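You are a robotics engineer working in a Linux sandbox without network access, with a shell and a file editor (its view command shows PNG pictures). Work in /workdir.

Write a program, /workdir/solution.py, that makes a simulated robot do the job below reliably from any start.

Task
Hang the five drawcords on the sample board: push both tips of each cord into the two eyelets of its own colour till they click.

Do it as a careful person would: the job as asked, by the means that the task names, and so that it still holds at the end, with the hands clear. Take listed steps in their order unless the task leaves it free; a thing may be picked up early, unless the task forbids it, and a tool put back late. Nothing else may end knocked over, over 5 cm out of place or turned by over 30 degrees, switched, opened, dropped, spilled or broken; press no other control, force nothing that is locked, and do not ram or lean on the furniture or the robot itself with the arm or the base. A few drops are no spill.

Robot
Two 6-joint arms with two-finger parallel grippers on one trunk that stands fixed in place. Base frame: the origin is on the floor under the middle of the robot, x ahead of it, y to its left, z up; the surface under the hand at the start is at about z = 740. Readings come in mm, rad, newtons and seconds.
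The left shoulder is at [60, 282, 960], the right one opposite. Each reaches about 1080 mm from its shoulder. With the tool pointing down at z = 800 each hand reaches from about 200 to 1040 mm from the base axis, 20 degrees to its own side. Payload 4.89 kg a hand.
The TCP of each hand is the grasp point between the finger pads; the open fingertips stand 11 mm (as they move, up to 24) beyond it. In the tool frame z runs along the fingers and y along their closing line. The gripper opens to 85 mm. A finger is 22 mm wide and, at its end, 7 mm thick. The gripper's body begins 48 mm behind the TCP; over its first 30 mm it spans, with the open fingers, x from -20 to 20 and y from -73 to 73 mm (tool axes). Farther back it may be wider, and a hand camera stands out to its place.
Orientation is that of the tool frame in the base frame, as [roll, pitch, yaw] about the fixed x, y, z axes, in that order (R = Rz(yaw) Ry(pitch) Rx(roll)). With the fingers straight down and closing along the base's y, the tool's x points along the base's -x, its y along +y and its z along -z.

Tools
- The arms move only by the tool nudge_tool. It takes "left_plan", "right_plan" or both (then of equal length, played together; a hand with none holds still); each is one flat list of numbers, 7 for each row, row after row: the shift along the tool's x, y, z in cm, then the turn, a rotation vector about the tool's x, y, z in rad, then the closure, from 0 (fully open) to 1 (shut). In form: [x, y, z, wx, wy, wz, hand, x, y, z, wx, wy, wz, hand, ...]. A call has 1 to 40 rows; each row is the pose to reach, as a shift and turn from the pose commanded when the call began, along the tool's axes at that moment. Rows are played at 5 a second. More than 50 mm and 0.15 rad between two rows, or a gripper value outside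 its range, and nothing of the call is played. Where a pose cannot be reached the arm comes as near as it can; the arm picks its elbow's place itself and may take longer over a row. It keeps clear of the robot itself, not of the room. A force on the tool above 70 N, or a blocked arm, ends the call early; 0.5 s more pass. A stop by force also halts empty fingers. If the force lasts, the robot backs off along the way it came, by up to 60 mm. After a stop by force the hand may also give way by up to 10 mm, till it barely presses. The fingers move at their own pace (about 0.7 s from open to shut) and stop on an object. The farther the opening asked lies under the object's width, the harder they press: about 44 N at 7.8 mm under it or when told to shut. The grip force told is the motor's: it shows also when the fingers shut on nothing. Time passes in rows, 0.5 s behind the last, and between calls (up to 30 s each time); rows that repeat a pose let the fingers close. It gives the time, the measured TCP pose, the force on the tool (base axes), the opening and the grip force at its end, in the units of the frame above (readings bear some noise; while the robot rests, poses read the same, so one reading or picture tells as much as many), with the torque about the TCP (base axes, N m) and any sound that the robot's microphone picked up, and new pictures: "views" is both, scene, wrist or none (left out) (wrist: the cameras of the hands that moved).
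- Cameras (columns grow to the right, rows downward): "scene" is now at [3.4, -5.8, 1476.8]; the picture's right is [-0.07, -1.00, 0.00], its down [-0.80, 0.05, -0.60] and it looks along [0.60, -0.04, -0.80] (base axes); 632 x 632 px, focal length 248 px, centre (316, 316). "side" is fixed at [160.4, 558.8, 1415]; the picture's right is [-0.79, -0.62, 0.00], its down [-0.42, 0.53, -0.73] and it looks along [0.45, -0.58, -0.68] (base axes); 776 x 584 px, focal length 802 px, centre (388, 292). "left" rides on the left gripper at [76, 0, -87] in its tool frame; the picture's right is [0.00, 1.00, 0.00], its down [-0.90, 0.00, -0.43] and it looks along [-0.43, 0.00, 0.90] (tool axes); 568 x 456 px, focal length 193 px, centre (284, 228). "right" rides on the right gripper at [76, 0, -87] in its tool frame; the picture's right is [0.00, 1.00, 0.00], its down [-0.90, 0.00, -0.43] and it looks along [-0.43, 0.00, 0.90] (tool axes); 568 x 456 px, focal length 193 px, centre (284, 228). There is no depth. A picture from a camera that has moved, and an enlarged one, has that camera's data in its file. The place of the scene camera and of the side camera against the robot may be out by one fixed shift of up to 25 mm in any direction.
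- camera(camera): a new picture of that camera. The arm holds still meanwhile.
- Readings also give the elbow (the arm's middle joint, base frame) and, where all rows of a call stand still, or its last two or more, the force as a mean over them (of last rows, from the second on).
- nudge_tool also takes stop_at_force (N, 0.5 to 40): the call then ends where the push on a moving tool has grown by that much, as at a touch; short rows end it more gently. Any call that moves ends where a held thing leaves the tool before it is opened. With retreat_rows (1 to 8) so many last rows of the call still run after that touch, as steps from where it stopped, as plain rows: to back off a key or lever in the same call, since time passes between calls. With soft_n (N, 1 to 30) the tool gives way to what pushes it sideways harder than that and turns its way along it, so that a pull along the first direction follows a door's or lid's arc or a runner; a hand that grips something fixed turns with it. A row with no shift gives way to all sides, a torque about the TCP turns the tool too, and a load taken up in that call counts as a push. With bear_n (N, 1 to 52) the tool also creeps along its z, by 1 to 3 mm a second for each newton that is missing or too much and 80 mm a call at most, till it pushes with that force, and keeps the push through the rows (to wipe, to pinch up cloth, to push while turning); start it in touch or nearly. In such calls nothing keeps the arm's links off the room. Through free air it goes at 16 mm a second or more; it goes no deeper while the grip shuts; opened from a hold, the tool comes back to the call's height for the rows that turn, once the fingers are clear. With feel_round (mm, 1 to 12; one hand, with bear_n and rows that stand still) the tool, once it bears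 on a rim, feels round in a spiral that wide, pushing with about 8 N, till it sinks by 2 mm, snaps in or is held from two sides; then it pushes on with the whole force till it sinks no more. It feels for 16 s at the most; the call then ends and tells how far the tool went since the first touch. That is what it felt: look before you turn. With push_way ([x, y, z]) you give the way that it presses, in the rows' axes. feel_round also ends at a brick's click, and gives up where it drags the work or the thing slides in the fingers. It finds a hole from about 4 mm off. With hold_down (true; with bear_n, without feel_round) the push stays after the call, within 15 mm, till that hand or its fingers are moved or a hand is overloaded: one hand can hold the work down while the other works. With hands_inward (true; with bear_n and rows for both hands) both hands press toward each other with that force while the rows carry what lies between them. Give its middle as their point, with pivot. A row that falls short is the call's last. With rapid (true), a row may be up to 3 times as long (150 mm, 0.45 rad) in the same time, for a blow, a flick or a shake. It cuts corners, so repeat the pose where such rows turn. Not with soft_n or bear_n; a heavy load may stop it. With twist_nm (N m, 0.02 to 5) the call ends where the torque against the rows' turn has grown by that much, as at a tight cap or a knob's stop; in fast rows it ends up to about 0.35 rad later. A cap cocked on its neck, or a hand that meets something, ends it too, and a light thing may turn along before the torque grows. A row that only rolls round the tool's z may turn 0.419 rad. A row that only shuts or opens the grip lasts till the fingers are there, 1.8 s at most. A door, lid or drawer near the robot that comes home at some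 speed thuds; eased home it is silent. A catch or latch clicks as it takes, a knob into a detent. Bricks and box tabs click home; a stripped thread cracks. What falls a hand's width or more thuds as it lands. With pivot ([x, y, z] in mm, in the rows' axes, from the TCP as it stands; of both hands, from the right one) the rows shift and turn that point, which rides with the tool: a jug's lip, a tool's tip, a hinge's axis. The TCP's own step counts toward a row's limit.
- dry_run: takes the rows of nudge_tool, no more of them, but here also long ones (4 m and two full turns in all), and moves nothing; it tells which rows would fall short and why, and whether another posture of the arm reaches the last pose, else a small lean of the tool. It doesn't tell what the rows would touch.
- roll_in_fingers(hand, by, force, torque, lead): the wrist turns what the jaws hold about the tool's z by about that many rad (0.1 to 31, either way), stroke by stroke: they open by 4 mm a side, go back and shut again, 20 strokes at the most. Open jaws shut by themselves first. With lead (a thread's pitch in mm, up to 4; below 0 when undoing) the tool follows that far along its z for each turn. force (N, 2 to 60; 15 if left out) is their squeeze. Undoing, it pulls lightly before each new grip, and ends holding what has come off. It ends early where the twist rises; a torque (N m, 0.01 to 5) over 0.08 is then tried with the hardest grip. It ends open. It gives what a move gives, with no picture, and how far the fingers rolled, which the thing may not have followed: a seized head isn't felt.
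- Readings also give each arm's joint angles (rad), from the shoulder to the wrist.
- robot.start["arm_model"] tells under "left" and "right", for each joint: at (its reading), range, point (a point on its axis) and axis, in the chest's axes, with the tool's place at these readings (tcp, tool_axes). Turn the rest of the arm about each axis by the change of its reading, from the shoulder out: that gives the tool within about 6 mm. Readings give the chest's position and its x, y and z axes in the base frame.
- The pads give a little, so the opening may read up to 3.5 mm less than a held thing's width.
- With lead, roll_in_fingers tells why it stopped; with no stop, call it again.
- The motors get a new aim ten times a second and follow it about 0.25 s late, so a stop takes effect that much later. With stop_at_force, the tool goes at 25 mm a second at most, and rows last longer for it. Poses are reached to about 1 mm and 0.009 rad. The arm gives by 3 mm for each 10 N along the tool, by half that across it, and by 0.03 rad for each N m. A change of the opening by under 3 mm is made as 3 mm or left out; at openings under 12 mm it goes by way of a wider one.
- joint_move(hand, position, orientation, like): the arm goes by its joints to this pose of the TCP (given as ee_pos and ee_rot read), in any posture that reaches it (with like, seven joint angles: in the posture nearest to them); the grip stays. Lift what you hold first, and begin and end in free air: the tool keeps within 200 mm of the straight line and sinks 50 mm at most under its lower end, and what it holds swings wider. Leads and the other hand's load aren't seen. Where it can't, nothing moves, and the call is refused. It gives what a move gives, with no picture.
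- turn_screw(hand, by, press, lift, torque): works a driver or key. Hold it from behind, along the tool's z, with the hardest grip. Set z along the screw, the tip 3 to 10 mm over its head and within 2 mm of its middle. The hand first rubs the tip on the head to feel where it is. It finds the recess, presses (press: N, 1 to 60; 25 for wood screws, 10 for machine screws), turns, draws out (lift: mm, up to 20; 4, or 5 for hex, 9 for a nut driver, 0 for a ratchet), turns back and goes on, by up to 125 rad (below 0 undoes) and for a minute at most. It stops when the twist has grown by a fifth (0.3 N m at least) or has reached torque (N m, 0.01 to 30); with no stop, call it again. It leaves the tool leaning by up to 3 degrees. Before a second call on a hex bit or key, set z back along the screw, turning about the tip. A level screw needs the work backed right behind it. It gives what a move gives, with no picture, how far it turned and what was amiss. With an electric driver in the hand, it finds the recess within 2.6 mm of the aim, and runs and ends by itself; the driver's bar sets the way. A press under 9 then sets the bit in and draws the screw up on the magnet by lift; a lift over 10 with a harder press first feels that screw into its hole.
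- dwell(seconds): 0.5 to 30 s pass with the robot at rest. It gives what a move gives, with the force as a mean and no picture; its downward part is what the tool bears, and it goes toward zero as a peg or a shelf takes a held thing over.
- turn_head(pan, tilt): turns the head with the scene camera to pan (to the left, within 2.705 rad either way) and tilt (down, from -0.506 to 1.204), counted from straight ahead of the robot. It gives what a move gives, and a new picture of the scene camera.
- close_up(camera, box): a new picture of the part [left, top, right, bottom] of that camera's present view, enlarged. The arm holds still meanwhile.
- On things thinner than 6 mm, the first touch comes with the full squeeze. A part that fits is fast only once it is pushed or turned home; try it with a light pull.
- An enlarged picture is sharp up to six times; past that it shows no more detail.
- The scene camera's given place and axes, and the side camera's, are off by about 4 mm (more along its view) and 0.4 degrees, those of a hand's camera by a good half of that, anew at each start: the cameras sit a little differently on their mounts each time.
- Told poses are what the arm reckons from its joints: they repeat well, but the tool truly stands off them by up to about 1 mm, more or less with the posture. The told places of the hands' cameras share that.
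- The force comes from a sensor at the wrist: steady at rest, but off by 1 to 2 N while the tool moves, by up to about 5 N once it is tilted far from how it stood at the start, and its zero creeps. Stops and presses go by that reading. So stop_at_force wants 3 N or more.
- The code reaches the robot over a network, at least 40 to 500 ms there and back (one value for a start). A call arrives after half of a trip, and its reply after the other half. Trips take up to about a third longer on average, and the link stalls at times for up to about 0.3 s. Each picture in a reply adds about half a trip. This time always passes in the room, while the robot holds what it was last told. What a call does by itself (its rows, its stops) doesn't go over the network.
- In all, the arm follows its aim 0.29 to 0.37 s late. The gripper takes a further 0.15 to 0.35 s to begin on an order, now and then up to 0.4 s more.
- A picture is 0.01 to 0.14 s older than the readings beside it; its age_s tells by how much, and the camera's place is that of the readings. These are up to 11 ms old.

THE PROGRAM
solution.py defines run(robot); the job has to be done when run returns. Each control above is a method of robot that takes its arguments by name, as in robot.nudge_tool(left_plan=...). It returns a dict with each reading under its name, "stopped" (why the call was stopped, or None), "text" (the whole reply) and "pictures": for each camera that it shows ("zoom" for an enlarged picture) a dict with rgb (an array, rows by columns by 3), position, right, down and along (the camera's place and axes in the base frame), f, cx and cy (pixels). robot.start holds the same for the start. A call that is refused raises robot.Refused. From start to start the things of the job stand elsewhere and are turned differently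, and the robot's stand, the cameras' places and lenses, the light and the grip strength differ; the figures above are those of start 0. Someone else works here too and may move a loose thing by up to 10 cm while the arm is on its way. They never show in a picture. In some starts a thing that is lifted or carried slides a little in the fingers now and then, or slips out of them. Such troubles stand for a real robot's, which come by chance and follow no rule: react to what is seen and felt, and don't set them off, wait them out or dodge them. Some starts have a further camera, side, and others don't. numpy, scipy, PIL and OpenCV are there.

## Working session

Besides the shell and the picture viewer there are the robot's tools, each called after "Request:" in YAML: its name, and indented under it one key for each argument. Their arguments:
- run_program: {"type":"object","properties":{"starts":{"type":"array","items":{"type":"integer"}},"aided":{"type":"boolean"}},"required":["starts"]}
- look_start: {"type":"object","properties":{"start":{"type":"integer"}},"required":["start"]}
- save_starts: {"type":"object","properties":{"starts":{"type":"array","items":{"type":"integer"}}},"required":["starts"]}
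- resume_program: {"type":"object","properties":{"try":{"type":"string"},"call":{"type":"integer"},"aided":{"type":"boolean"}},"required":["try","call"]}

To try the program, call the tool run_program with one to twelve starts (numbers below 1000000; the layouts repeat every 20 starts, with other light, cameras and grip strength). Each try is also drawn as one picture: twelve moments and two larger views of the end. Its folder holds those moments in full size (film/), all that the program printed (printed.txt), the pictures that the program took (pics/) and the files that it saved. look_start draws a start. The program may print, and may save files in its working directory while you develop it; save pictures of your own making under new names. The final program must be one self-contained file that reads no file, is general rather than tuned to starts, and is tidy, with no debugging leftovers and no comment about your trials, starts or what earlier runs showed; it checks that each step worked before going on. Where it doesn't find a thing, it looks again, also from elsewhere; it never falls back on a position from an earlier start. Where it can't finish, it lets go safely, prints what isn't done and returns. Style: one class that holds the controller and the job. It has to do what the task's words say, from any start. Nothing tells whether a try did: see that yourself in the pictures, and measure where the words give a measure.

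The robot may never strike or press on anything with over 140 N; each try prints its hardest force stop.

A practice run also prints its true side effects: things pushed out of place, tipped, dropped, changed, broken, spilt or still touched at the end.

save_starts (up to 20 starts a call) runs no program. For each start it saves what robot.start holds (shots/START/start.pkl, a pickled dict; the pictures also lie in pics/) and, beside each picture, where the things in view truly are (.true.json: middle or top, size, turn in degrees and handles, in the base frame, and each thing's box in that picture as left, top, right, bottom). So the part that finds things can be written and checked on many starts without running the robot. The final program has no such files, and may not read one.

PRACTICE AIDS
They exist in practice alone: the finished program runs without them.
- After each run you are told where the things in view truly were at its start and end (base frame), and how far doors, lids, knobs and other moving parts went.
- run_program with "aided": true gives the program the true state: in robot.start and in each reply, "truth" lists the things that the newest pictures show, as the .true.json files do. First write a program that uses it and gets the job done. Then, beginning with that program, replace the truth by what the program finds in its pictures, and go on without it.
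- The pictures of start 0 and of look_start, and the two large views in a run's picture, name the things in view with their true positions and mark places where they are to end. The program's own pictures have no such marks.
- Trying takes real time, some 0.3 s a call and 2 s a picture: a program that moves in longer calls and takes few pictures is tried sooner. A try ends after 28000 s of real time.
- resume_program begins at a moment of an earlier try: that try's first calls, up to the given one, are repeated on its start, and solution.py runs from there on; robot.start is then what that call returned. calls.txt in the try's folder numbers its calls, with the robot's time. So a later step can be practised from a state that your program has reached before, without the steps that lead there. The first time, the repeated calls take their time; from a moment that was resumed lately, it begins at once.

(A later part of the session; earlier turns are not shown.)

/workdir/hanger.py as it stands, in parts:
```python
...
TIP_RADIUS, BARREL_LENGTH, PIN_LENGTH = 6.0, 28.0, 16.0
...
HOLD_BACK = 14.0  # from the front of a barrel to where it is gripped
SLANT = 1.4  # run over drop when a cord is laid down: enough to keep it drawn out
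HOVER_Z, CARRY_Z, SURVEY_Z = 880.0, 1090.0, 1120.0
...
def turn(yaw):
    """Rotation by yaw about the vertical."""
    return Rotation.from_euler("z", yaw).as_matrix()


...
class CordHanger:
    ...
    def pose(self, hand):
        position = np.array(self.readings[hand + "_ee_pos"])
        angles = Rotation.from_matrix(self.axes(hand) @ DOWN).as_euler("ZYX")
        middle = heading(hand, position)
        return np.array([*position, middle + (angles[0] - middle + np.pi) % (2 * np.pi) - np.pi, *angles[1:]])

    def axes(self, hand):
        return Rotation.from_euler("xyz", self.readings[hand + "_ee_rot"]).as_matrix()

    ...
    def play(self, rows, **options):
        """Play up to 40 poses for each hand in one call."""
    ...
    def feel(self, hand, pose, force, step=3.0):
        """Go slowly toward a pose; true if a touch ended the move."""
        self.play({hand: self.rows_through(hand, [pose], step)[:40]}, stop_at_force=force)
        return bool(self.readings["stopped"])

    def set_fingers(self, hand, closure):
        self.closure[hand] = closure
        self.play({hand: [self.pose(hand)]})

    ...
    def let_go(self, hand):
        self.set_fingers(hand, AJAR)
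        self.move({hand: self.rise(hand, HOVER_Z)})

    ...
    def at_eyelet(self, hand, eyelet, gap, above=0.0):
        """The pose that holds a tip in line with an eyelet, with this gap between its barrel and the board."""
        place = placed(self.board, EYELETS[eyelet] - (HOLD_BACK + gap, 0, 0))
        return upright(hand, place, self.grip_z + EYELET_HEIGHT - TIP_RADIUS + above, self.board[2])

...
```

```bash
cd /workdir && sed -n 800,1200p hanger.py; cat build.sh; cat dev.py
```

```text
                views.append(self.look(hand, placed(spot, lattice([-55, 55], [-55, 55], [0, 40]))))
        tip = fit_tip(views, colour, spot) if len(views) > 1 else None
        if tip is None or not -1.2 < tip[4] < 0.72:
            raise RuntimeError(f"the {COLOURS[colour]} cord's tip can't be taken as it lies")
        spot = np.append(tip[:2], wrist_yaw(hand, tip[[0, 1, 3]]))
        self.move({hand: [upright(hand, spot, HOVER_Z, spot[2])]})
        return spot, tip[2] - TABLE_Z, tip[4] if abs(tip[4]) > 0.09 else 0.0

    def pick(self, hand, colour, spot, by_tip):
        """Take a cord at about this spot, by a tip's barrel or else by its bare length.

        A tip that may not lie flat is first measured in space, and the hand leans to take it squarely.
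        """
        self.closure[hand] = AJAR
        doubtful = by_tip and (colour in self.unruly or self.balks or self.misses_at(spot))
        self.misses.append(spot)
        spot, height, tilt = (self.sight(hand, colour, spot) if doubtful
                              else (self.aim(hand, colour, spot, by_tip), TIP_RADIUS, 0.0))
        pitch = np.clip(np.clip(tilt, -0.08, 0.08) - tilt, -0.55, 0.7)
        if doubtful and not hand_fits(self.heights_beside(colour), spot, 2 * TIP_RADIUS, pitch):
            raise RuntimeError(f"the hand has no room at the {COLOURS[colour]} cord's tip")
        grip = np.array([*placed(spot, (0.0, 0.0, height)), spot[2], pitch, 0.0])
        fingers = np.append(tool_axes(grip)[:, 2], (0.0, 0.0, 0.0))
        touch = FINGER_LENGTH - (height - FINGER_SIDE * abs(np.sin(pitch))) / np.cos(pitch)

        def standoff():
            return (grip - self.pose(hand)) @ fingers

        self.move({hand: [grip - (touch + lift) * fingers for lift in (70.0, 20.0)]})
        highest = max(touch + 2.5, FINGER_LENGTH - 3.5) if by_tip else touch + 6.0
        if not self.feel(hand, grip - (touch - 6.0) * fingers, 4.0) or standoff() > highest:
            raise RuntimeError("the fingers did not come down on the table")
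        level = standoff() + 1.0
        self.grip_z, self.tilt = TABLE_Z + TIP_RADIUS + level, tilt + pitch
        self.move({hand: [grip - level * fingers]})
        self.set_fingers(hand, SHUT)
        if not (10.0 < self.opening(hand) < 13.5 if by_tip else 1.5 < self.opening(hand) < 6.0):
            self.set_fingers(hand, AJAR)
            raise RuntimeError(f"the fingers missed the {COLOURS[colour]} cord")
        self.misses.pop()

    def lay(self, hand, end, trail, drop):
        """Lift the held cord clear, then bring it down this far on a slant to a pose, so that it trails out behind."""
        top = upright(hand, end[:2] + placed((0, 0, trail), (SLANT * drop, 0.0)), end[2] + drop, end[3])
        self.move({hand: self.rise(hand, CARRY_Z) + [upright(hand, top, CARRY_Z, top[3]), top]}, step=30.0)
        self.readings = self.robot.dwell(seconds=1.0)  # a cord that still leans would be pushed ahead
        self.check_hold(hand)
        self.move({hand: [end]}, step=20.0)
        self.check_hold(hand)

    def check_hold(self, hand):
        if not self.holds(hand):
            raise RuntimeError("the cord slipped out of the fingers")

    def let_go(self, hand):
        self.set_fingers(hand, AJAR)
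        self.move({hand: self.rise(hand, HOVER_Z)})

    def put_down(self, hand):
        """Set what the hand holds on the table, clear of the board and the hung cords, and let go."""
        pose, spot = self.pose(hand), self.refuge
        if spot is None:
            along, across = (pose[:2] - self.board[:2]) @ turn(self.board[2])[:2, :2]
            spot = np.append(placed(self.board, (min(along, -LOOP_LENGTH - 20.0), across)), pose[3])
        if pose[2] > self.grip_z + 10.0:
            high = max(pose[2], self.grip_z + 70.0)
            back = placed(self.board, (-max(PIN_LENGTH + 10.0 - self.gap(hand), 0.0), 0.0)) - self.board[:2]
            self.move({hand: [upright(hand, pose[:2] + back, z, pose[3]) for z in (pose[2], high)]
                       + [upright(hand, spot, z, spot[2]) for z in (high, self.grip_z + 25.0)]}, step=20.0)
            self.feel(hand, upright(hand, spot, self.grip_z, spot[2]), 4.0)
        self.let_go(hand)

    def at_eyelet(self, hand, eyelet, gap, above=0.0):
        """The pose that holds a tip in line with an eyelet, with this gap between its barrel and the board."""
        place = placed(self.board, EYELETS[eyelet] - (HOLD_BACK + gap, 0, 0))
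        return upright(hand, place, self.grip_z + EYELET_HEIGHT - TIP_RADIUS + above, self.board[2])

    def gap(self, hand):
        """How far the held barrel is from the board."""
        return (self.board[:2] - self.pose(hand)[:2]) @ turn(self.board[2])[:2, 0] - HOLD_BACK

    def plug(self, hand, eyelet):
        """Push the held tip straight into an eyelet till it clicks.

        A pin that misses is felt into the hole. One that then sticks lies aslant in the fingers, the way that
        it missed, and the hand leans to make up for that.
        """
        hole, ahead = placed(self.board, EYELETS[eyelet]), turn(self.board[2])[:, 0]
        grip = np.array([0.0, 0.0, self.grip_z - TABLE_Z - TIP_RADIUS])
        pin = grip - (HOLD_BACK + PIN_LENGTH) * np.array([np.cos(self.tilt), 0.0, np.sin(self.tilt)])  # in tool axes
        lean, spreads, expected = self.tilt, [4.0, 9.0], pin[2]

        def sunk(depth):
            pose = np.array([0.0, 0.0, 0.0, self.board[2], lean, 0.0])
            pose[:3] = hole + depth * ahead - tool_axes(pose) @ pin
            return pose

        def offset():
            return self.pose(hand)[:3] + self.axes(hand) @ pin - hole

        self.snapped = False
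        self.balks += 1
        while -0.65 < lean < 0.2:
            self.move({hand: [sunk(-5.0)]}, step=8.0)
            self.feel(hand, sunk(3 * PIN_LENGTH), 22.0)
            if not self.snapped and offset() @ ahead > PIN_LENGTH / 2:
                self.feel(hand, sunk(3 * PIN_LENGTH), 40.0)
            if self.snapped:
                self.clicked.add(eyelet)
                self.balks = 0
                return
            self.check_hold(hand)
            depth = offset() @ ahead
            self.move({hand: [self.pose(hand) - np.append((depth + 5.0) * ahead, (0.0, 0.0, 0.0))]}, step=8.0)
            if abs(pin[2] - expected) > 0.9:
                lean -= 0.11 * np.sign(pin[2] - expected)
            elif spreads:
                self.play({hand: [self.pose(hand)] * 3}, bear_n=8.0, feel_round=spreads.pop(0), push_way=[-1, 0, 0])
                if offset() @ ahead > depth + 1.0:
                    pin -= (offset() - offset() @ ahead * ahead) @ self.axes(hand)
            else:
                break
        raise RuntimeError("the tip did not click into its eyelet")

    def straddle(self, hand, eyelet):
        """Bring the fingers down on both sides of a tip that is in an eyelet."""
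        self.closure[hand] = AJAR
        self.grip_z = TABLE_Z + FINGER_LENGTH + 1.5
        self.move({partner(hand): self.rest(partner(hand)),
                   hand: [self.at_eyelet(hand, eyelet, 1.0, above) for above in (150.0, 35.0)]})
        if self.feel(hand, self.at_eyelet(hand, eyelet, 1.0), 5.0):
            raise RuntimeError("the fingers met something beside the eyelet")

    def unfold(self, hand, eyelet):
        """Sweep the cord behind a straddled tip into line with it, pinch it there and draw it lightly taut.

        False if the sweep was blocked. A cord that arches runs above the pads and is not pinched.
        """
        self.strained.add(eyelet)
        self.set_fingers(hand, WIDE)
        self.feel(hand, self.at_eyelet(hand, eyelet, 2.0, -12.0), 10.0, step=4.0)
        reached = self.pose(hand)[2] - self.at_eyelet(hand, eyelet, 0.0)[2]
        for gap, above in ((12.0, reached), (55.0, -39.0), (85.0, -39.0)):
            if self.feel(hand, self.at_eyelet(hand, eyelet, gap, above), 12.0, step=4.0):
                return False
        self.set_fingers(hand, SHUT)
        if self.holds(hand) and not self.feel(hand, self.at_eyelet(hand, eyelet, 85.0, -11.0), 5.0, step=5.0):
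            self.feel(hand, self.at_eyelet(hand, eyelet, 112.0, -11.0), 3.0, step=0.7)
        return True

    def withdraw(self, hand, slack):
        """Take the fingers off a cord that hangs on the board; going toward it first frees one that is hooked."""
        low = self.pose(hand) + (0.0, 0.0, 6.0, 0.0, 0.0, 0.0)
        for closure, distance, force in ((WIDE, slack, 4.0), (AJAR, 40.0, 6.0), (WIDE, 40.0, 8.0), (AJAR, 0.0, 14.0)):
            self.set_fingers(hand, closure)
            low[:2] = placed(low[[0, 1, 3]], (np.clip(self.gap(hand) - 30.0, 0.0, distance), 0.0))
            self.move({hand: [low]}, step=10.0)
            if not self.feel(hand, upright(hand, low, HOVER_Z + 60.0, low[3]), force, step=5.0):
                return
        raise RuntimeError("the cord is caught on a finger")

    def comb(self, hand, colour, eyelet):
        """Let a cord that hangs by one tip run through the fingers along the table, and draw it taut on the way.

        This takes out its bends, opens a fold at its free tip and leaves that tip on the open table.
        """
        root, end = self.comb_line(eyelet)
        length, yaw = np.linalg.norm(end - root), np.arctan2(*(root - end)[::-1])

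        def draw(distance, force, step):
            return self.feel(hand, upright(hand, placed((*root, yaw), (-distance, 0.0)), self.grip_z, yaw), force, step)

        def drawn():
            return np.linalg.norm(self.pose(hand)[:2] - root)

        def slide(closure, distance):
            self.set_fingers(hand, closure)
            return any(not draw(distance, 6.0, 5.0) for _ in range(4))

        self.combs[colour] += 1
        self.balks = 0
        self.misses.clear()
        self.straddle(hand, eyelet)
        through = self.unfold(hand, eyelet)
        if through:
            draw(drawn() - 12.0, 4.0, 5.0)
            slide(LOOSE, 0.57 * length)
            self.set_fingers(hand, SHUT)
            if self.holds(hand):
                draw(drawn() + 30.0, 3.0, 0.8)
            through = slide(SNUG, length)
        self.withdraw(hand, 0.0 if through else 45.0)

    def hang_first(self, hand, colour, spot):
        """Plug one tip into the eyelet from which its cord bends toward the other, and lay the rest out before it."""
        self.laid.clear()
        self.pick(hand, colour, spot, True)
        goes_right = self.folds_right if colour in self.unruly else self.bends_right
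        side = 1 if goes_right(colour, self.pose(hand)[[0, 1, 3]]) else -1
        eyelet = self.eyelets_of(colour)[0 if side > 0 else 1]
        self.lay(hand, self.at_eyelet(hand, eyelet, PIN_LENGTH + 12.0), self.board[2] + np.pi + 0.2 * side, 200.0)
        self.plug(hand, eyelet)
        self.let_go(hand)

    def hang_second(self, hand, colour, spot, eyelet):
        """Bring the free tip of a half-hung cord round to the other eyelet and plug it."""
        self.pick(hand, colour, spot, True)
        start, end = self.pose(hand), self.at_eyelet(hand, eyelet, PIN_LENGTH + 20.0, above=25.0)
        self.refuge = start[[0, 1, 3]]
        lifted = start + 0.1 * (end - start) + (0.0, 0.0, 50.0, 0.0, 0.0, 0.0)
        self.move({hand: [lifted, end, self.at_eyelet(hand, eyelet, PIN_LENGTH + 12.0)]}, step=25.0)
        self.check_hold(hand)
        self.plug(hand, eyelet)
        if colour in self.unruly:
            self.unfold(hand, eyelet)
            self.withdraw(hand, 60.0)
        else:
            self.let_go(hand)

    def press_home(self, hand, eyelet):
        """Push a tip in again, since a pull on its cord may have drawn it out a little."""
        self.straddle(hand, eyelet)
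        self.set_fingers(hand, SHUT)
        self.feel(hand, self.at_eyelet(hand, eyelet, -PIN_LENGTH), 22.0)
        self.let_go(hand)

    def unplug(self, hand, eyelet):
        """Draw a tip out of its eyelet and put it on the table."""
        self.straddle(hand, eyelet)
        self.set_fingers(hand, SHUT)
        self.clicked.discard(eyelet)
        self.filled.discard(eyelet)
        self.check_hold(hand)
        self.move({hand: [self.at_eyelet(hand, eyelet, PIN_LENGTH + 10.0)]}, step=4.0)
        self.put_down(hand)

    def lay_aside(self, colour):
        """Pinch a cord near its middle and lay it where it hinders least; false if no hand can take it."""
        options = [(*self.parking_spot(colour, hand), hand, spots[0])
                   for hand in SIDES if (spots := self.grasps(colour, hand, False))]
        if not options:
            return False
        _, goal, hand, spot = min(options, key=lambda option: option[0] - 0.002 * SIDES[option[2]] * option[3][1])
        self.pick(hand, colour, spot, False)
        pinch = self.pose(hand)[[0, 1, 3]]
        yaw = wrist_yaw(hand, goal + (0, 0, np.pi / 2 if self.bends_right(colour, pinch) else -np.pi / 2))
        self.lay(hand, upright(hand, goal, self.grip_z + 15.0, yaw), goal[2], 170.0)
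        self.feel(hand, upright(hand, goal, self.grip_z + 1.0, yaw), 4.0)
        self.let_go(hand)
        self.laid.add(colour)
        self.balks = 0
        return True

    # The job

    def make_room(self, colour):
        """Lay aside a cord that is in this colour's way; false if there is none that can be."""
        return any(self.lay_aside(other) for other in self.in_the_way(colour) if other not in self.laid)

    def finish_cord(self, colour):
        """Go on with a cord that has a tip in an eyelet: plug the other, or else comb it, or else draw it out again."""
        left, right = self.eyelets_of(colour)
        hand = self.hands_for(colour)[0]
        loose = [eyelet for eyelet in (left, right) if eyelet in self.filled - self.clicked]
        done, free = (left, right) if left in self.clicked else (right, left)
        grasps = self.tip_grasps(colour) if self.combs[colour] or colour not in self.unruly else []
        if loose:
            self.unplug(hand, loose[0])
        elif grasps and self.balks < 2:
            self.hang_second(grasps[0][0], colour, grasps[0][1], free)
        elif self.combs[colour] < 4:
            self.unruly.add(colour)
            if not self.make_room(colour):
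                self.comb(hand, colour, done)
        else:
            self.unplug(hand, done)

    def begin_cord(self, colour):
        """Make room for a cord, or make a tip easy to take, or else plug that tip; false if nothing can be done.

        A folded tip goes first, since combing starts there. Otherwise it is the tip that belongs on the left.
        """
        cord = self.cords[colour]
        self.combs[colour] = 0
        if any(is_folded(cord, np.append(placed(tip, (-HOLD_BACK - 2.0, 0.0)), tip[2])) for tip in find_tips(cord)):
            self.unruly.add(colour)
        if self.make_room(colour):
            return True
        grasps = self.tip_grasps(colour)
        folded = [grasp for grasp in grasps if is_folded(cord, grasp[1])]
        best = ([grasp for grasp in folded if self.folds_right(colour, grasp[1])] or folded
                or [grasp for grasp in grasps if self.bends_right(colour, grasp[1])])
        grasps = best or grasps
        handy = self.balks < 2 and (best or grasps and colour in self.laid)
        if not handy and self.lay_aside(colour):
            return True
        if grasps:
            self.hang_first(grasps[0][0], colour, grasps[0][1])
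        return bool(grasps)

    def step(self):
        """Do the next thing; false if there is none.

        Cords are hung from left to right, so that free tips land clear of those that hang.
        """
        self.refuge = None
        if not self.pending():
            while self.strained:
                eyelet = self.strained.pop()
                self.target = self.order[eyelet // 2]
                self.press_home(self.hands_for(self.target)[0], eyelet)
            return True
        for self.target in self.pending():
            if self.is_anchored(self.target):
                self.finish_cord(self.target)
                return True
        for self.target in self.pending():
            if self.target in self.cords and self.begin_cord(self.target):
                return True
        self.misses.clear()
        return False

    def free_hands(self):
        """After a setback, leave nothing held and both hands above the work."""
        for hand in SIDES:
            for action in (self.put_down if self.holds(hand) else self.let_go, self.let_go):
                try:
                    action(hand)
                    break
                except (RuntimeError, self.robot.Refused) as trouble:
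                    print(f"While freeing the {hand} hand: {trouble}")

    def hang_all(self):
        """Survey and step till all cords hang, or till there is no way on."""
        for _ in range(MAX_STEPS):
            try:
                self.survey()
                if not self.pending() and not self.strained:
                    return
                self.idle = 0 if self.step() else self.idle + 1
                if self.idle > MAX_IDLE:
                    return
            except (RuntimeError, self.robot.Refused) as trouble:
                print(f"Setback: {trouble}")
                self.free_hands()

    def run(self):
        try:
            self.move({hand: self.rest(hand) for hand in SIDES})
            for hand in SIDES:
                self.calibrate(hand)
            self.locate_board()
        except (RuntimeError, self.robot.Refused) as trouble:
            print(f"Not done: no cord is hung, since {trouble}")
            return
        self.hang_all()
        if self.pending():
            print("Not done: not hung by both tips:", ", ".join(COLOURS[colour] for colour in self.pending()))
        else:
            print("All five cords are hung.")


def run(robot):
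    CordHanger(robot).run()
#!/bin/sh
# usage: build.sh [survey limit] [extra file]
cd /workdir; (cat hanger.py dev.py; echo "LIMIT=${1:-40}"; [ -n "$2" ] && cat $2) > solution.py; python3 -m py_compile solution.py


# ---- development hooks
import sys, time, pickle, traceback
np.set_printoptions(precision=2, suppress=True, linewidth=200)
PAL=np.array([[0,0,255],[0,220,255],[255,80,0],[255,255,255],[0,0,0],[60,90,130],[0,200,0],[128,0,128]],'u1')
LOG=None
def log(*a): print(*a,file=LOG,flush=True)
def draw(s,marks=()):
    im=PAL[s.labels].copy(); im[s.heights>LOW]=(im[s.heights>LOW]*0.5+(0,100,0)).astype('u1')
    for c,m in s.cords.items():
        im[grown(m,3)&~grown(m,2)]=(PAL[c]*0.5+60).astype('u1')
    for sp,col in marks:
        a=(sp[:2]-MAP_ORIGIN)[::-1]; b=(placed(sp,(35.0,0))-MAP_ORIGIN)[::-1]
        cv2.circle(im,tuple(a.astype(int)),9,col,1); cv2.line(im,tuple(a.astype(int)),tuple(b.astype(int)),col,2)
    return np.ascontiguousarray(im[::-1,::-1][60:,130:-130])
class Dev(CordHanger):
    n=0; calls=0; ns=0; limit=1e9
    def play(s,rows,**o):
        super().play(rows,**o); r=s.readings; s.calls+=1
        extra=[l for l in r['text'].split('\n') if not l.startswith(('left','right','clock','chest','head'))]
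        for h in rows:
            log('   ',s.calls,r['clock'],h[0],len(rows[h]),s.pose(h),'err',(s.pose(h)-rows[h][-1])[:3],'F',r[h+'_contact_force'],'w',r[h+'_gripper_width'],o or '',(r['stopped'] or '')[14:70],[e[:70] for e in extra if e and not e.startswith('stopped')] or '')
    def look(s,hand,points,**k):
        s.calls+=1; v=super().look(hand,points,**k); s.views.append({'wood':s.lens[hand].wood,**{k:x for k,x in vars(v).items() if k!='tints'}}); return v
    views=[]
    def survey(s):
        s.ns+=1
        if s.ns>s.limit: raise SystemError('limit')
        s.views=[]; t=time.process_time(); super().survey()
        log('SURVEY',s.ns,'call',s.calls,'t',s.readings['clock'],'cpu %.1f'%(time.process_time()-t),'filled',sorted(s.filled),'clicked',len(s.clicked),'edge',s.edge,{COLOURS[c]:int(m.sum()) for c,m in s.cords.items()})
        s.marks=[(t,(255,0,255)) for c,m in s.cords.items() for t in find_tips(m)]
        cv2.imwrite('map%02d.png'%s.ns,draw(s,s.marks))
        pickle.dump(dict(views=s.views,board=s.board,order=s.order,filled=s.filled,clicked=s.clicked,labels=cv2.imencode('.png',s.labels)[1],target=s.target),open('survey%02d.pkl'%s.ns,'wb'))
    def pick(s,hand,colour,spot,by_tip):
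        log('  PICK',hand,COLOURS[colour],spot,'tip' if by_tip else 'pinch','target',COLOURS[s.target])
        s.marks.append((spot,(0,255,0))); cv2.imwrite('map%02d.png'%s.ns,draw(s,s.marks))
        try: super().pick(hand,colour,spot,by_tip)
        except RuntimeError:
            cv2.imwrite('miss%02d.png'%s.ns,draw(s,s.marks)); raise
    def sight(s,hand,colour,spot):
        k=len(s.views)
        try: r=super().sight(hand,colour,spot)
        finally: pickle.dump([dict(colour=colour,spot=spot,views=s.views[k:])],open('tip%02d.pkl'%s.ns,'wb'))
        log('  SIGHT yaw %d h %.1f tilt %d'%(np.degrees(r[0][2]),r[1],np.degrees(r[2]))); return r
    def lay(s,hand,end,trail,*a):
        log('  LAY',end,round(trail,2)); s.calls+=1; super().lay(hand,end,trail,*a)
    def plug(s,hand,eyelet):
        t=s.readings['clock']
        try: super().plug(hand,eyelet)
        finally: log('  PLUG',hand,eyelet,eyelet in s.clicked,'t %.1f'%(s.readings['clock']-t),'seat',s.pose(hand)-s.at_eyelet(hand,eyelet,0.0))
    def snap(s,hand,pt,tag,r=120):
        s.n+=1; s.calls+=1; v=CordHanger.look(s,hand,pt+lattice([-r,r],[-r,r],[-30,40])); cv2.imwrite('r%02d_%s.png'%(s.n,tag),v.rgb[:,:,::-1])
    def unfold(s,hand,eyelet):
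        r=super().unfold(hand,eyelet); log('  UNFOLD',s.holds(hand),'' if eyelet in s.clicked else 'POPPED'); return r
    def comb(s,hand,colour,eyelet):
        log('  COMB',hand,eyelet); super().comb(hand,colour,eyelet); log('  end',(s.pose(hand)[:2]-placed(s.board,EYELETS[eyelet])[:2]).round())
    def finish_cord(s,colour):
        k=min(s.filled&set(s.eyelets_of(colour)))
        for t in find_tips(s.cords[colour]) if colour in s.cords else []:
            log('  FREE',COLOURS[colour],k,(t[:2]-placed(s.board,EYELETS[k])[:2]).round(),round(np.degrees(t[2])))
        return super().finish_cord(colour)
    def press_home(s,hand,eyelet):
        log('  PRESS',hand,eyelet); super().press_home(hand,eyelet)
    def unplug(s,hand,eyelet):
        log('  UNPLUG',hand,eyelet); super().unplug(hand,eyelet)
    def free_hands(s):
        log('  SETBACK',sys.exc_info()[1]); super().free_hands()
    def locate_board(s):
        ok=super().locate_board(); log('BOARD',s.board,s.order,s.mount); return ok
def run(robot):
    global LOG
    LOG=open('log.txt','w'); d=Dev(robot); d.limit=LIMIT
    try: d.run()
    except SystemError: print('limit')
    except Exception: traceback.print_exc(file=LOG); LOG.flush(); raise
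    print('surveys',d.ns,'clock',d.readings['clock'])
```

```bash
cd /workdir && ls runs/068 && ls runs/068/* | head -40; grep -n -B4 -A3 "PLUG" runs/068/*217*/log.txt | cut -c1-260 | head -120
```

```text
ls: cannot access 'runs/068': No such file or directory
grep: runs/068/*217*/log.txt: No such file or directory
```

```bash
cd /workdir && ls runs | tail -40
```

```text
064_start238
064_start255
064_start258
064_start269
064_start335
064_start363
064_start370
065_start208
065_start232
065_start238
065_start258
065_start331
065_start347
065_start363
065_start91
066_start91
067_start200
067_start201
067_start202
067_start203
067_start204
067_start205
067_start206
067_start207
067_start209
067_start210
067_start311
067_start355
068_start212
068_start213
068_start214
068_start216
068_start217
068_start218
068_start219
068_start282
068_start315
068_start321
068_start352
068_start358
```

```bash
cd /workdir && ls runs/068_start217 | head -60; grep -n -B2 -A2 "PLUG" runs/068_start217/log.txt | cut -c1-290 | head -120
```

```text
calls.txt
film
film.png
log.txt
map01.png
map02.png
map03.png
map04.png
map05.png
map06.png
map07.png
map08.png
map09.png
map10.png
map11.png
map12.png
map13.png
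map14.png
pics
printed.txt
solution.py
survey01.pkl
survey02.pkl
survey03.pkl
survey04.pkl
survey05.pkl
survey06.pkl
survey07.pkl
survey08.pkl
survey09.pkl
survey10.pkl
survey11.pkl
survey12.pkl
survey13.pkl
survey14.pkl
42-    43 84.2 l 1 [656.5  173.   810.6   -0.01   0.    -0.  ] err [ 0.14  0.38 -0.5 ] F [-0.1, -0.6, 0.0] w 12.0   
43-    44 87.2 l 18 [676.   172.6  811.2   -0.01   0.01   0.  ] err [-33.35   0.47   0.1 ] F [-1.4, -0.3, 0.0] w 12.0 {'stop_at_force': 22.0}  11 (left hand): the force on the tool changed by as muc ['heard: snap']
44:  PLUG left 0 True t 3.9 seat [-1.35  0.17  0.1   0.    0.01  0.  ]
45-    45 88.8 l 1 [676.1  172.6  811.5   -0.01   0.     0.  ] err [0.1 0.  0.3] F [0.2, 0.2, 0.6] w 21.2   
46-    46 90.0 l 2 [676.1  172.3  880.1   -0.01   0.     0.  ] err [ 0.  -0.3  0.1] F [-0.3, -0.7, 0.0] w 21.2   
--
61-    60 114.4 l 1 [655.4  132.4  811.1   -0.01   0.    -0.  ] err [-0.58 -0.22 -0.1 ] F [-0.6, -0.9, 0.5] w 12.0   
62-    61 117.1 l 18 [672.9  132.5  810.6   -0.01   0.02   0.  ] err [-36.08   0.37  -0.6 ] F [-4.3, 0.0, 0.0] w 12.0 {'stop_at_force': 22.0}  10 (left hand): the force on the tool changed by as muc ['heard: snap']
63:  PLUG left 1 True t 3.7 seat [-4.08  0.07 -0.6   0.    0.02  0.  ]
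64-    62 118.9 l 1 [672.8  132.5  810.6   -0.01   0.01   0.  ] err [-0.1  0.   0. ] F [0.1, -0.2, 0.4] w 21.2   
65-    63 120.1 l 2 [672.4  132.6  880.4   -0.01  -0.01   0.  ] err [-0.4  0.1  0.4] F [0.4, -0.3, -0.4] w 21.2   
--
100-    98 194.8 l 1 [654.8   92.9  811.4   -0.02  -0.    -0.  ] err [-0.81  0.27  0.2 ] F [0.1, -0.3, 0.2] w 12.0   
101-    99 197.5 l 18 [675.4   92.5  811.5   -0.01   0.     0.  ] err [-33.21   0.37   0.3 ] F [5.1, 0.4, -2.3] w 12.0 {'stop_at_force': 22.0}  10 (left hand): the force on the tool changed by as muc ['heard: snap']
102:  PLUG left 2 True t 3.7 seat [-1.21  0.07  0.3   0.    0.    0.  ]
103-    100 199.3 l 1 [675.4   92.5  811.5   -0.01   0.     0.  ] err [0. 0. 0.] F [-0.3, -0.4, -0.1] w 21.2   
104-    101 200.7 l 2 [673.1   92.8  880.1   -0.01   0.    -0.  ] err [-2.3  0.3  0.1] F [0.0, -0.3, 0.1] w 21.2   
--
119-    115 225.0 l 1 [655.3   52.3  811.1   -0.01   0.    -0.  ] err [ 0.06 -0.33 -0.1 ] F [0.4, 0.0, -0.3] w 12.0   
120-    116 227.8 l 18 [674.    52.5  811.    -0.01   0.01   0.01] err [-34.24   0.37  -0.2 ] F [-1.4, 0.8, -0.1] w 12.0 {'stop_at_force': 22.0}  11 (left hand): the force on the tool changed by as muc ['heard: snap']
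121:  PLUG left 3 True t 3.8 seat [-2.24  0.07 -0.2   0.    0.01  0.01]
122-    117 229.4 l 1 [674.2   52.5  811.2   -0.01   0.     0.  ] err [0.2 0.  0.2] F [0.1, 0.1, 0.3] w 21.2   
123-    118 230.6 l 2 [674.2   52.6  879.8   -0.01  -0.    -0.  ] err [ 0.   0.1 -0.2] F [0.4, 0.0, -0.3] w 21.2   
--
139-    134 259.9 r 1 [654.3   11.9  811.6   -0.01   0.    -0.01] err [-0.57 -0.73  0.3 ] F [-0.9, 0.6, -0.2] w 12.0   
140-    135 262.9 r 18 [675.3   12.4  810.5   -0.01   0.01  -0.01] err [-32.56   0.26  -0.8 ] F [-5.0, -0.3, 0.0] w 12.0 {'stop_at_force': 22.0}  11 (right hand): the force on the tool changed by as mu ['heard: snap']
141:  PLUG right 4 True t 4.0 seat [-0.57 -0.03 -0.8   0.    0.01 -0.01]
142-    136 264.7 r 1 [675.2   12.4  810.5   -0.01   0.01  -0.01] err [-0.1  0.   0. ] F [-0.5, 0.8, -0.1] w 21.2   
143-    137 266.0 r 2 [674.8   12.1  880.3   -0.01  -0.01   0.01] err [-0.4 -0.3  0.3] F [-0.7, 0.5, -0.2] w 21.2   
--
158-    151 290.6 r 1 [654.1  -27.5  811.5   -0.01  -0.     0.  ] err [-0.39 -0.13  0.4 ] F [-1.2, 0.5, -0.1] w 12.0   
159-    152 293.7 r 18 [676.6  -27.5  811.2   -0.01   0.01  -0.  ] err [-30.89   0.36   0.1 ] F [-2.8, 0.2, -0.4] w 12.0 {'stop_at_force': 22.0}  12 (right hand): the force on the tool changed by as mu ['heard: snap']
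160:  PLUG right 5 True t 4.1 seat [ 1.11  0.06  0.1  -0.01  0.01 -0.  ]
161-    153 295.3 r 1 [677.4  -27.5  811.2   -0.01   0.    -0.  ] err [0.8 0.  0. ] F [-0.4, 1.0, -0.7] w 21.2   
162-    154 296.5 r 2 [676.9  -27.7  880.2   -0.01   0.    -0.  ] err [-0.5 -0.2  0.2] F [-0.4, 0.9, -0.6] w 21.2   
--
197-    189 377.0 r 1 [654.4  -67.8  811.4   -0.01   0.     0.  ] err [ 0.28 -0.43  0.  ] F [-0.6, 0.9, -1.0] w 11.5   
198-    190 379.7 r 18 [674.5  -67.7  810.1   -0.01   0.01  -0.01] err [-32.62   0.16  -1.3 ] F [3.1, 1.5, -2.6] w 11.5 {'stop_at_force': 22.0}  10 (right hand): the force on the tool changed by as mu ['heard: snap']
199:  PLUG right 6 True t 3.7 seat [-0.62 -0.14 -1.3   0.    0.01 -0.01]
200-    191 381.1 r 1 [672.2  -67.7  811.3   -0.01  -0.    -0.  ] err [-2.3  0.   1.2] F [0.0, 1.2, -0.4] w 21.2   
201-    192 382.3 r 2 [672.5  -67.9  879.5   -0.01  -0.    -0.  ] err [ 0.3 -0.2 -0.5] F [-0.4, 1.1, -0.7] w 21.2   
--
216-    206 407.8 r 1 [ 654.1  -107.1   811.1    -0.01    0.     -0.01] err [0.35 0.27 0.1 ] F [-1.0, 0.6, -0.6] w 12.0   
217-    207 410.9 r 18 [ 675.8  -107.6   811.     -0.      0.     -0.01] err [-30.95   0.26   0.  ] F [-2.3, 1.4, -1.7] w 12.0 {'stop_at_force': 22.0}  12 (right hand): the force on the tool changed by as mu ['heard: snap']
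218:  PLUG right 7 True t 4.1 seat [ 1.05 -0.04  0.    0.01  0.   -0.01]
219-    208 412.3 r 1 [ 675.7 -107.7  811.1   -0.    -0.     0. ] err [-0.1 -0.1  0.1] F [-0.8, 1.5, -0.4] w 21.2   
220-    209 413.5 r 2 [ 676.   -107.9   879.8    -0.      0.     -0.01] err [ 0.3 -0.2 -0.2] F [-0.7, 0.9, -0.7] w 21.2   
--
236-    225 446.1 r 1 [ 653.3  -147.1   811.4    -0.01   -0.     -0.  ] err [-0.08  0.26  0.2 ] F [-1.0, 1.0, -0.9] w 12.0   
237-    226 449.1 r 18 [ 673.7  -147.9   811.4    -0.01    0.01    0.01] err [-32.68  -0.04   0.2 ] F [-2.1, 0.9, -1.8] w 12.0 {'stop_at_force': 22.0}  11 (right hand): the force on the tool changed by as mu ['heard: snap']
238:  PLUG right 8 True t 4.0 seat [-0.68 -0.34  0.2   0.    0.01  0.01]
239-    227 450.5 r 1 [ 673.7  -147.9   811.4    -0.01    0.      0.  ] err [0. 0. 0.] F [-0.9, 0.8, -0.4] w 21.2   
240-    228 451.7 r 2 [ 674.   -148.    879.8    -0.01    0.     -0.  ] err [ 0.3 -0.1 -0.2] F [-0.6, 0.9, -0.7] w 21.2   
--
256-    243 479.0 r 18 [ 673.   -187.6   811.     -0.01    0.      0.  ] err [-33.     0.26  -0.1 ] F [3.3, 1.7, -2.4] w 12.0 {'stop_at_force': 22.0}  10 (right hand): the force on the tool changed by as mu 
257-    244 481.5 r 12 [ 677.7  -187.6   810.4    -0.01    0.03   -0.01] err [-28.3    0.26  -0.7 ] F [-7.1, 0.7, 5.2] w 12.0 {'stop_at_force': 40.0}  9 (right hand): the force on the tool changed by as muc ['heard: snap']
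258:  PLUG right 9 True t 6.3 seat [ 3.7  -0.04 -0.7   0.    0.03 -0.01]
259-    245 483.3 r 1 [ 677.6  -187.6   810.4    -0.01    0.03   -0.01] err [-0.1  0.   0. ] F [-0.8, 0.9, -0.1] w 21.2   
260-    246 484.5 r 2 [ 678.6  -187.7   879.3    -0.      0.01    0.  ] err [ 1.  -0.1 -0.7] F [-0.2, 1.0, -1.1] w 21.2   
```

```bash
cd /workdir && cp hanger.py hanger_v7.py && cat ed.py && python3 - <<'E'
s=open('hanger.py').read()
def rep(a,b):
    global s
    assert s.count(a)==1,(s.count(a),a)
    s=s.replace(a,b)
rep('''    def set_fingers(self, hand, closure):
''','''    def bear(self, hand, force, **options):
        """Push the held tip squarely toward the board with a steady force."""
        way = turn(self.board[2])[:, 0] @ self.axes(hand)
        self.play({hand: [self.pose(hand)] * 3}, bear_n=force, push_way=way.tolist(), **options)

    def set_fingers(self, hand, closure):
''')
rep('''            if self.snapped:
                self.clicked.add(eyelet)
                self.balks = 0
                return
''','''            if self.snapped:
                self.clicked.add(eyelet)
                self.balks = 0
                self.bear(hand, SEATING, hold_down=True)
                return
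''')
rep('''                self.play({hand: [self.pose(hand)] * 3}, bear_n=8.0, feel_round=spreads.pop(0), push_way=[-1, 0, 0])
''','''                self.bear(hand, 8.0, feel_round=spreads.pop(0))
''')
rep('''        self.feel(hand, self.at_eyelet(hand, eyelet, -PIN_LENGTH), 22.0)
        self.let_go(hand)
''','''        self.feel(hand, self.at_eyelet(hand, eyelet, -PIN_LENGTH), 22.0)
        self.bear(hand, SEATING, hold_down=True)
        self.let_go(hand)
''')
rep('''SLANT = 1.4''','''SEATING = 14.0  # the push in newtons that keeps a tip home while the fingers open
SLANT = 1.4''')
open('hanger.py','w').write(s)
E
./build.sh 45
```

```text
class Ed:
    def __init__(s,f='hanger.py'): s.f=f; s.s=open(f).read()
    def rep(s,a,b):
        assert s.s.count(a)==1,(s.s.count(a),a)
        s.s=s.s.replace(a,b)
    def between(s,a,b,new):
        assert s.s.count(a)==1,(s.s.count(a),a)
        i=s.s.index(a); j=s.s.index(b,i); s.s=s.s[:i]+new+s.s[j:]
    def save(s): open(s.f,'w').write(s.s)
```

Request:
run_program:
  starts: [217,216]
  aided: true

```text
start 217: the program ran to its end; ended at 498 s after 261 calls; force stops 0; side effects: none; picture: runs/069_start217/film.png
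truly, at the start (base frame, mm): red drawcord middle [562.0, 77.0, 743.0]; red cord tip middle [650.0, 91.0, 746.0], turned -95.0 degrees; red cord tip middle [647.0, 49.0, 746.0], turned -95.0 degrees; yellow drawcord middle [514.0, 210.0, 743.0]; yellow cord tip middle [599.0, 184.0, 746.0], turned -121.0 degrees; yellow cord tip middle [578.0, 148.0, 746.0], turned -121.0 degrees; blue drawcord middle [538.0, -132.0, 743.0]; blue cord tip middle [605.0, -75.0, 746.0], turned -64.0 degrees; blue cord tip middle [624.0, -109.0, 746.0], turned -62.0 degrees; white drawcord middle [575.0, -47.0, 743.0]; white cord tip middle [654.0, -8.0, 746.0], turned -77.0 degrees; white cord tip middle [664.0, -48.0, 746.0], turned -77.0 degrees; black drawcord middle [581.0, -223.0, 743.0]; black cord tip middle [668.0, -210.0, 746.0], turned -95.0 degrees; black cord tip middle [664.0, -252.0, 746.0], turned -95.0 degrees; large lock spring middle [500.0, 290.0, 763.0], turned -90.0 degrees
truly, at the end (base frame, mm): red drawcord middle [599.0, 153.0, 781.0]; red cord tip middle [684.0, 173.0, 792.0], turned -90.0 degrees; red cord tip middle [684.0, 133.0, 792.0], turned -90.0 degrees; yellow drawcord middle [599.0, 73.0, 779.0]; yellow cord tip middle [684.0, 93.0, 792.0], turned -90.0 degrees; yellow cord tip middle [684.0, 52.0, 792.0], turned -90.0 degrees; blue drawcord middle [598.0, -7.0, 781.0]; blue cord tip middle [684.0, 13.0, 792.0], turned -90.0 degrees; blue cord tip middle [684.0, -27.0, 792.0], turned -91.0 degrees; white drawcord middle [599.0, -87.0, 779.0]; white cord tip middle [684.0, -67.0, 792.0], turned -90.0 degrees; white cord tip middle [684.0, -107.0, 792.0], turned -90.0 degrees; black drawcord middle [599.0, -166.0, 780.0]; black cord tip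 middle [684.0, -147.0, 792.0], turned -90.0 degrees; black cord tip middle [684.0, -187.0, 792.0], turned -91.0 degrees; large lock spring middle [500.0, 291.0, 763.0], turned -90.0 degrees
All five cords are hung.
surveys 14 clock 497.3

start 216: the program ran to its end; ended at 527 s after 297 calls; force stops 0; side effects: none; picture: runs/069_start216/film.png
truly, at the start (base frame, mm): red drawcord middle [492.0, 72.0, 743.0]; red cord tip middle [574.0, 107.0, 746.0], turned -81.0 degrees; red cord tip middle [581.0, 66.0, 746.0], turned -81.0 degrees; yellow drawcord middle [498.0, 229.0, 743.0]; yellow cord tip middle [585.0, 208.0, 746.0], turned -117.0 degrees; yellow cord tip middle [566.0, 171.0, 746.0], turned -117.0 degrees; blue drawcord middle [479.0, -70.0, 743.0]; blue cord tip middle [568.0, -67.0, 746.0], turned -102.0 degrees; blue cord tip middle [559.0, -108.0, 746.0], turned -102.0 degrees; white drawcord middle [591.0, -61.0, 743.0]; white cord tip middle [650.0, -58.0, 746.0], turned -61.0 degrees; white cord tip middle [671.0, -94.0, 746.0], turned -61.0 degrees; black drawcord middle [531.0, -161.0, 743.0]; black cord tip middle [618.0, -178.0, 746.0], turned -115.0 degrees; black cord tip middle [601.0, -216.0, 746.0], turned -115.0 degrees; large lock spring middle [500.0, 290.0, 763.0], turned -90.0 degrees
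truly, at the end (base frame, mm): red drawcord middle [599.0, 153.0, 780.0]; red cord tip middle [684.0, 172.0, 792.0], turned -90.0 degrees; red cord tip middle [684.0, 132.0, 792.0], turned -90.0 degrees; yellow drawcord middle [599.0, 73.0, 779.0]; yellow cord tip middle [684.0, 92.0, 792.0], turned -90.0 degrees; yellow cord tip middle [684.0, 52.0, 792.0], turned -90.0 degrees; blue drawcord middle [599.0, -6.0, 780.0]; blue cord tip middle [684.0, 12.0, 792.0], turned -90.0 degrees; blue cord tip middle [684.0, -28.0, 792.0], turned -90.0 degrees; white drawcord middle [638.0, -46.0, 792.0]; white cord tip middle [684.0, -108.0, 792.0], turned -91.0 degrees; white cord tip middle [684.0, -68.0, 792.0], turned -90.0 degrees; black drawcord middle [599.0, -166.0, 779.0]; black cord tip middle [684.0, -148.0, 792.0], turned -90.0 degrees; black cord tip middle [684.0, -188.0, 792.0], turned -90.0 degrees; large lock spring middle [498.0, 293.0, 763.0], turned 172.0 degrees
All five cords are hung.
surveys 16 clock 526.3
```

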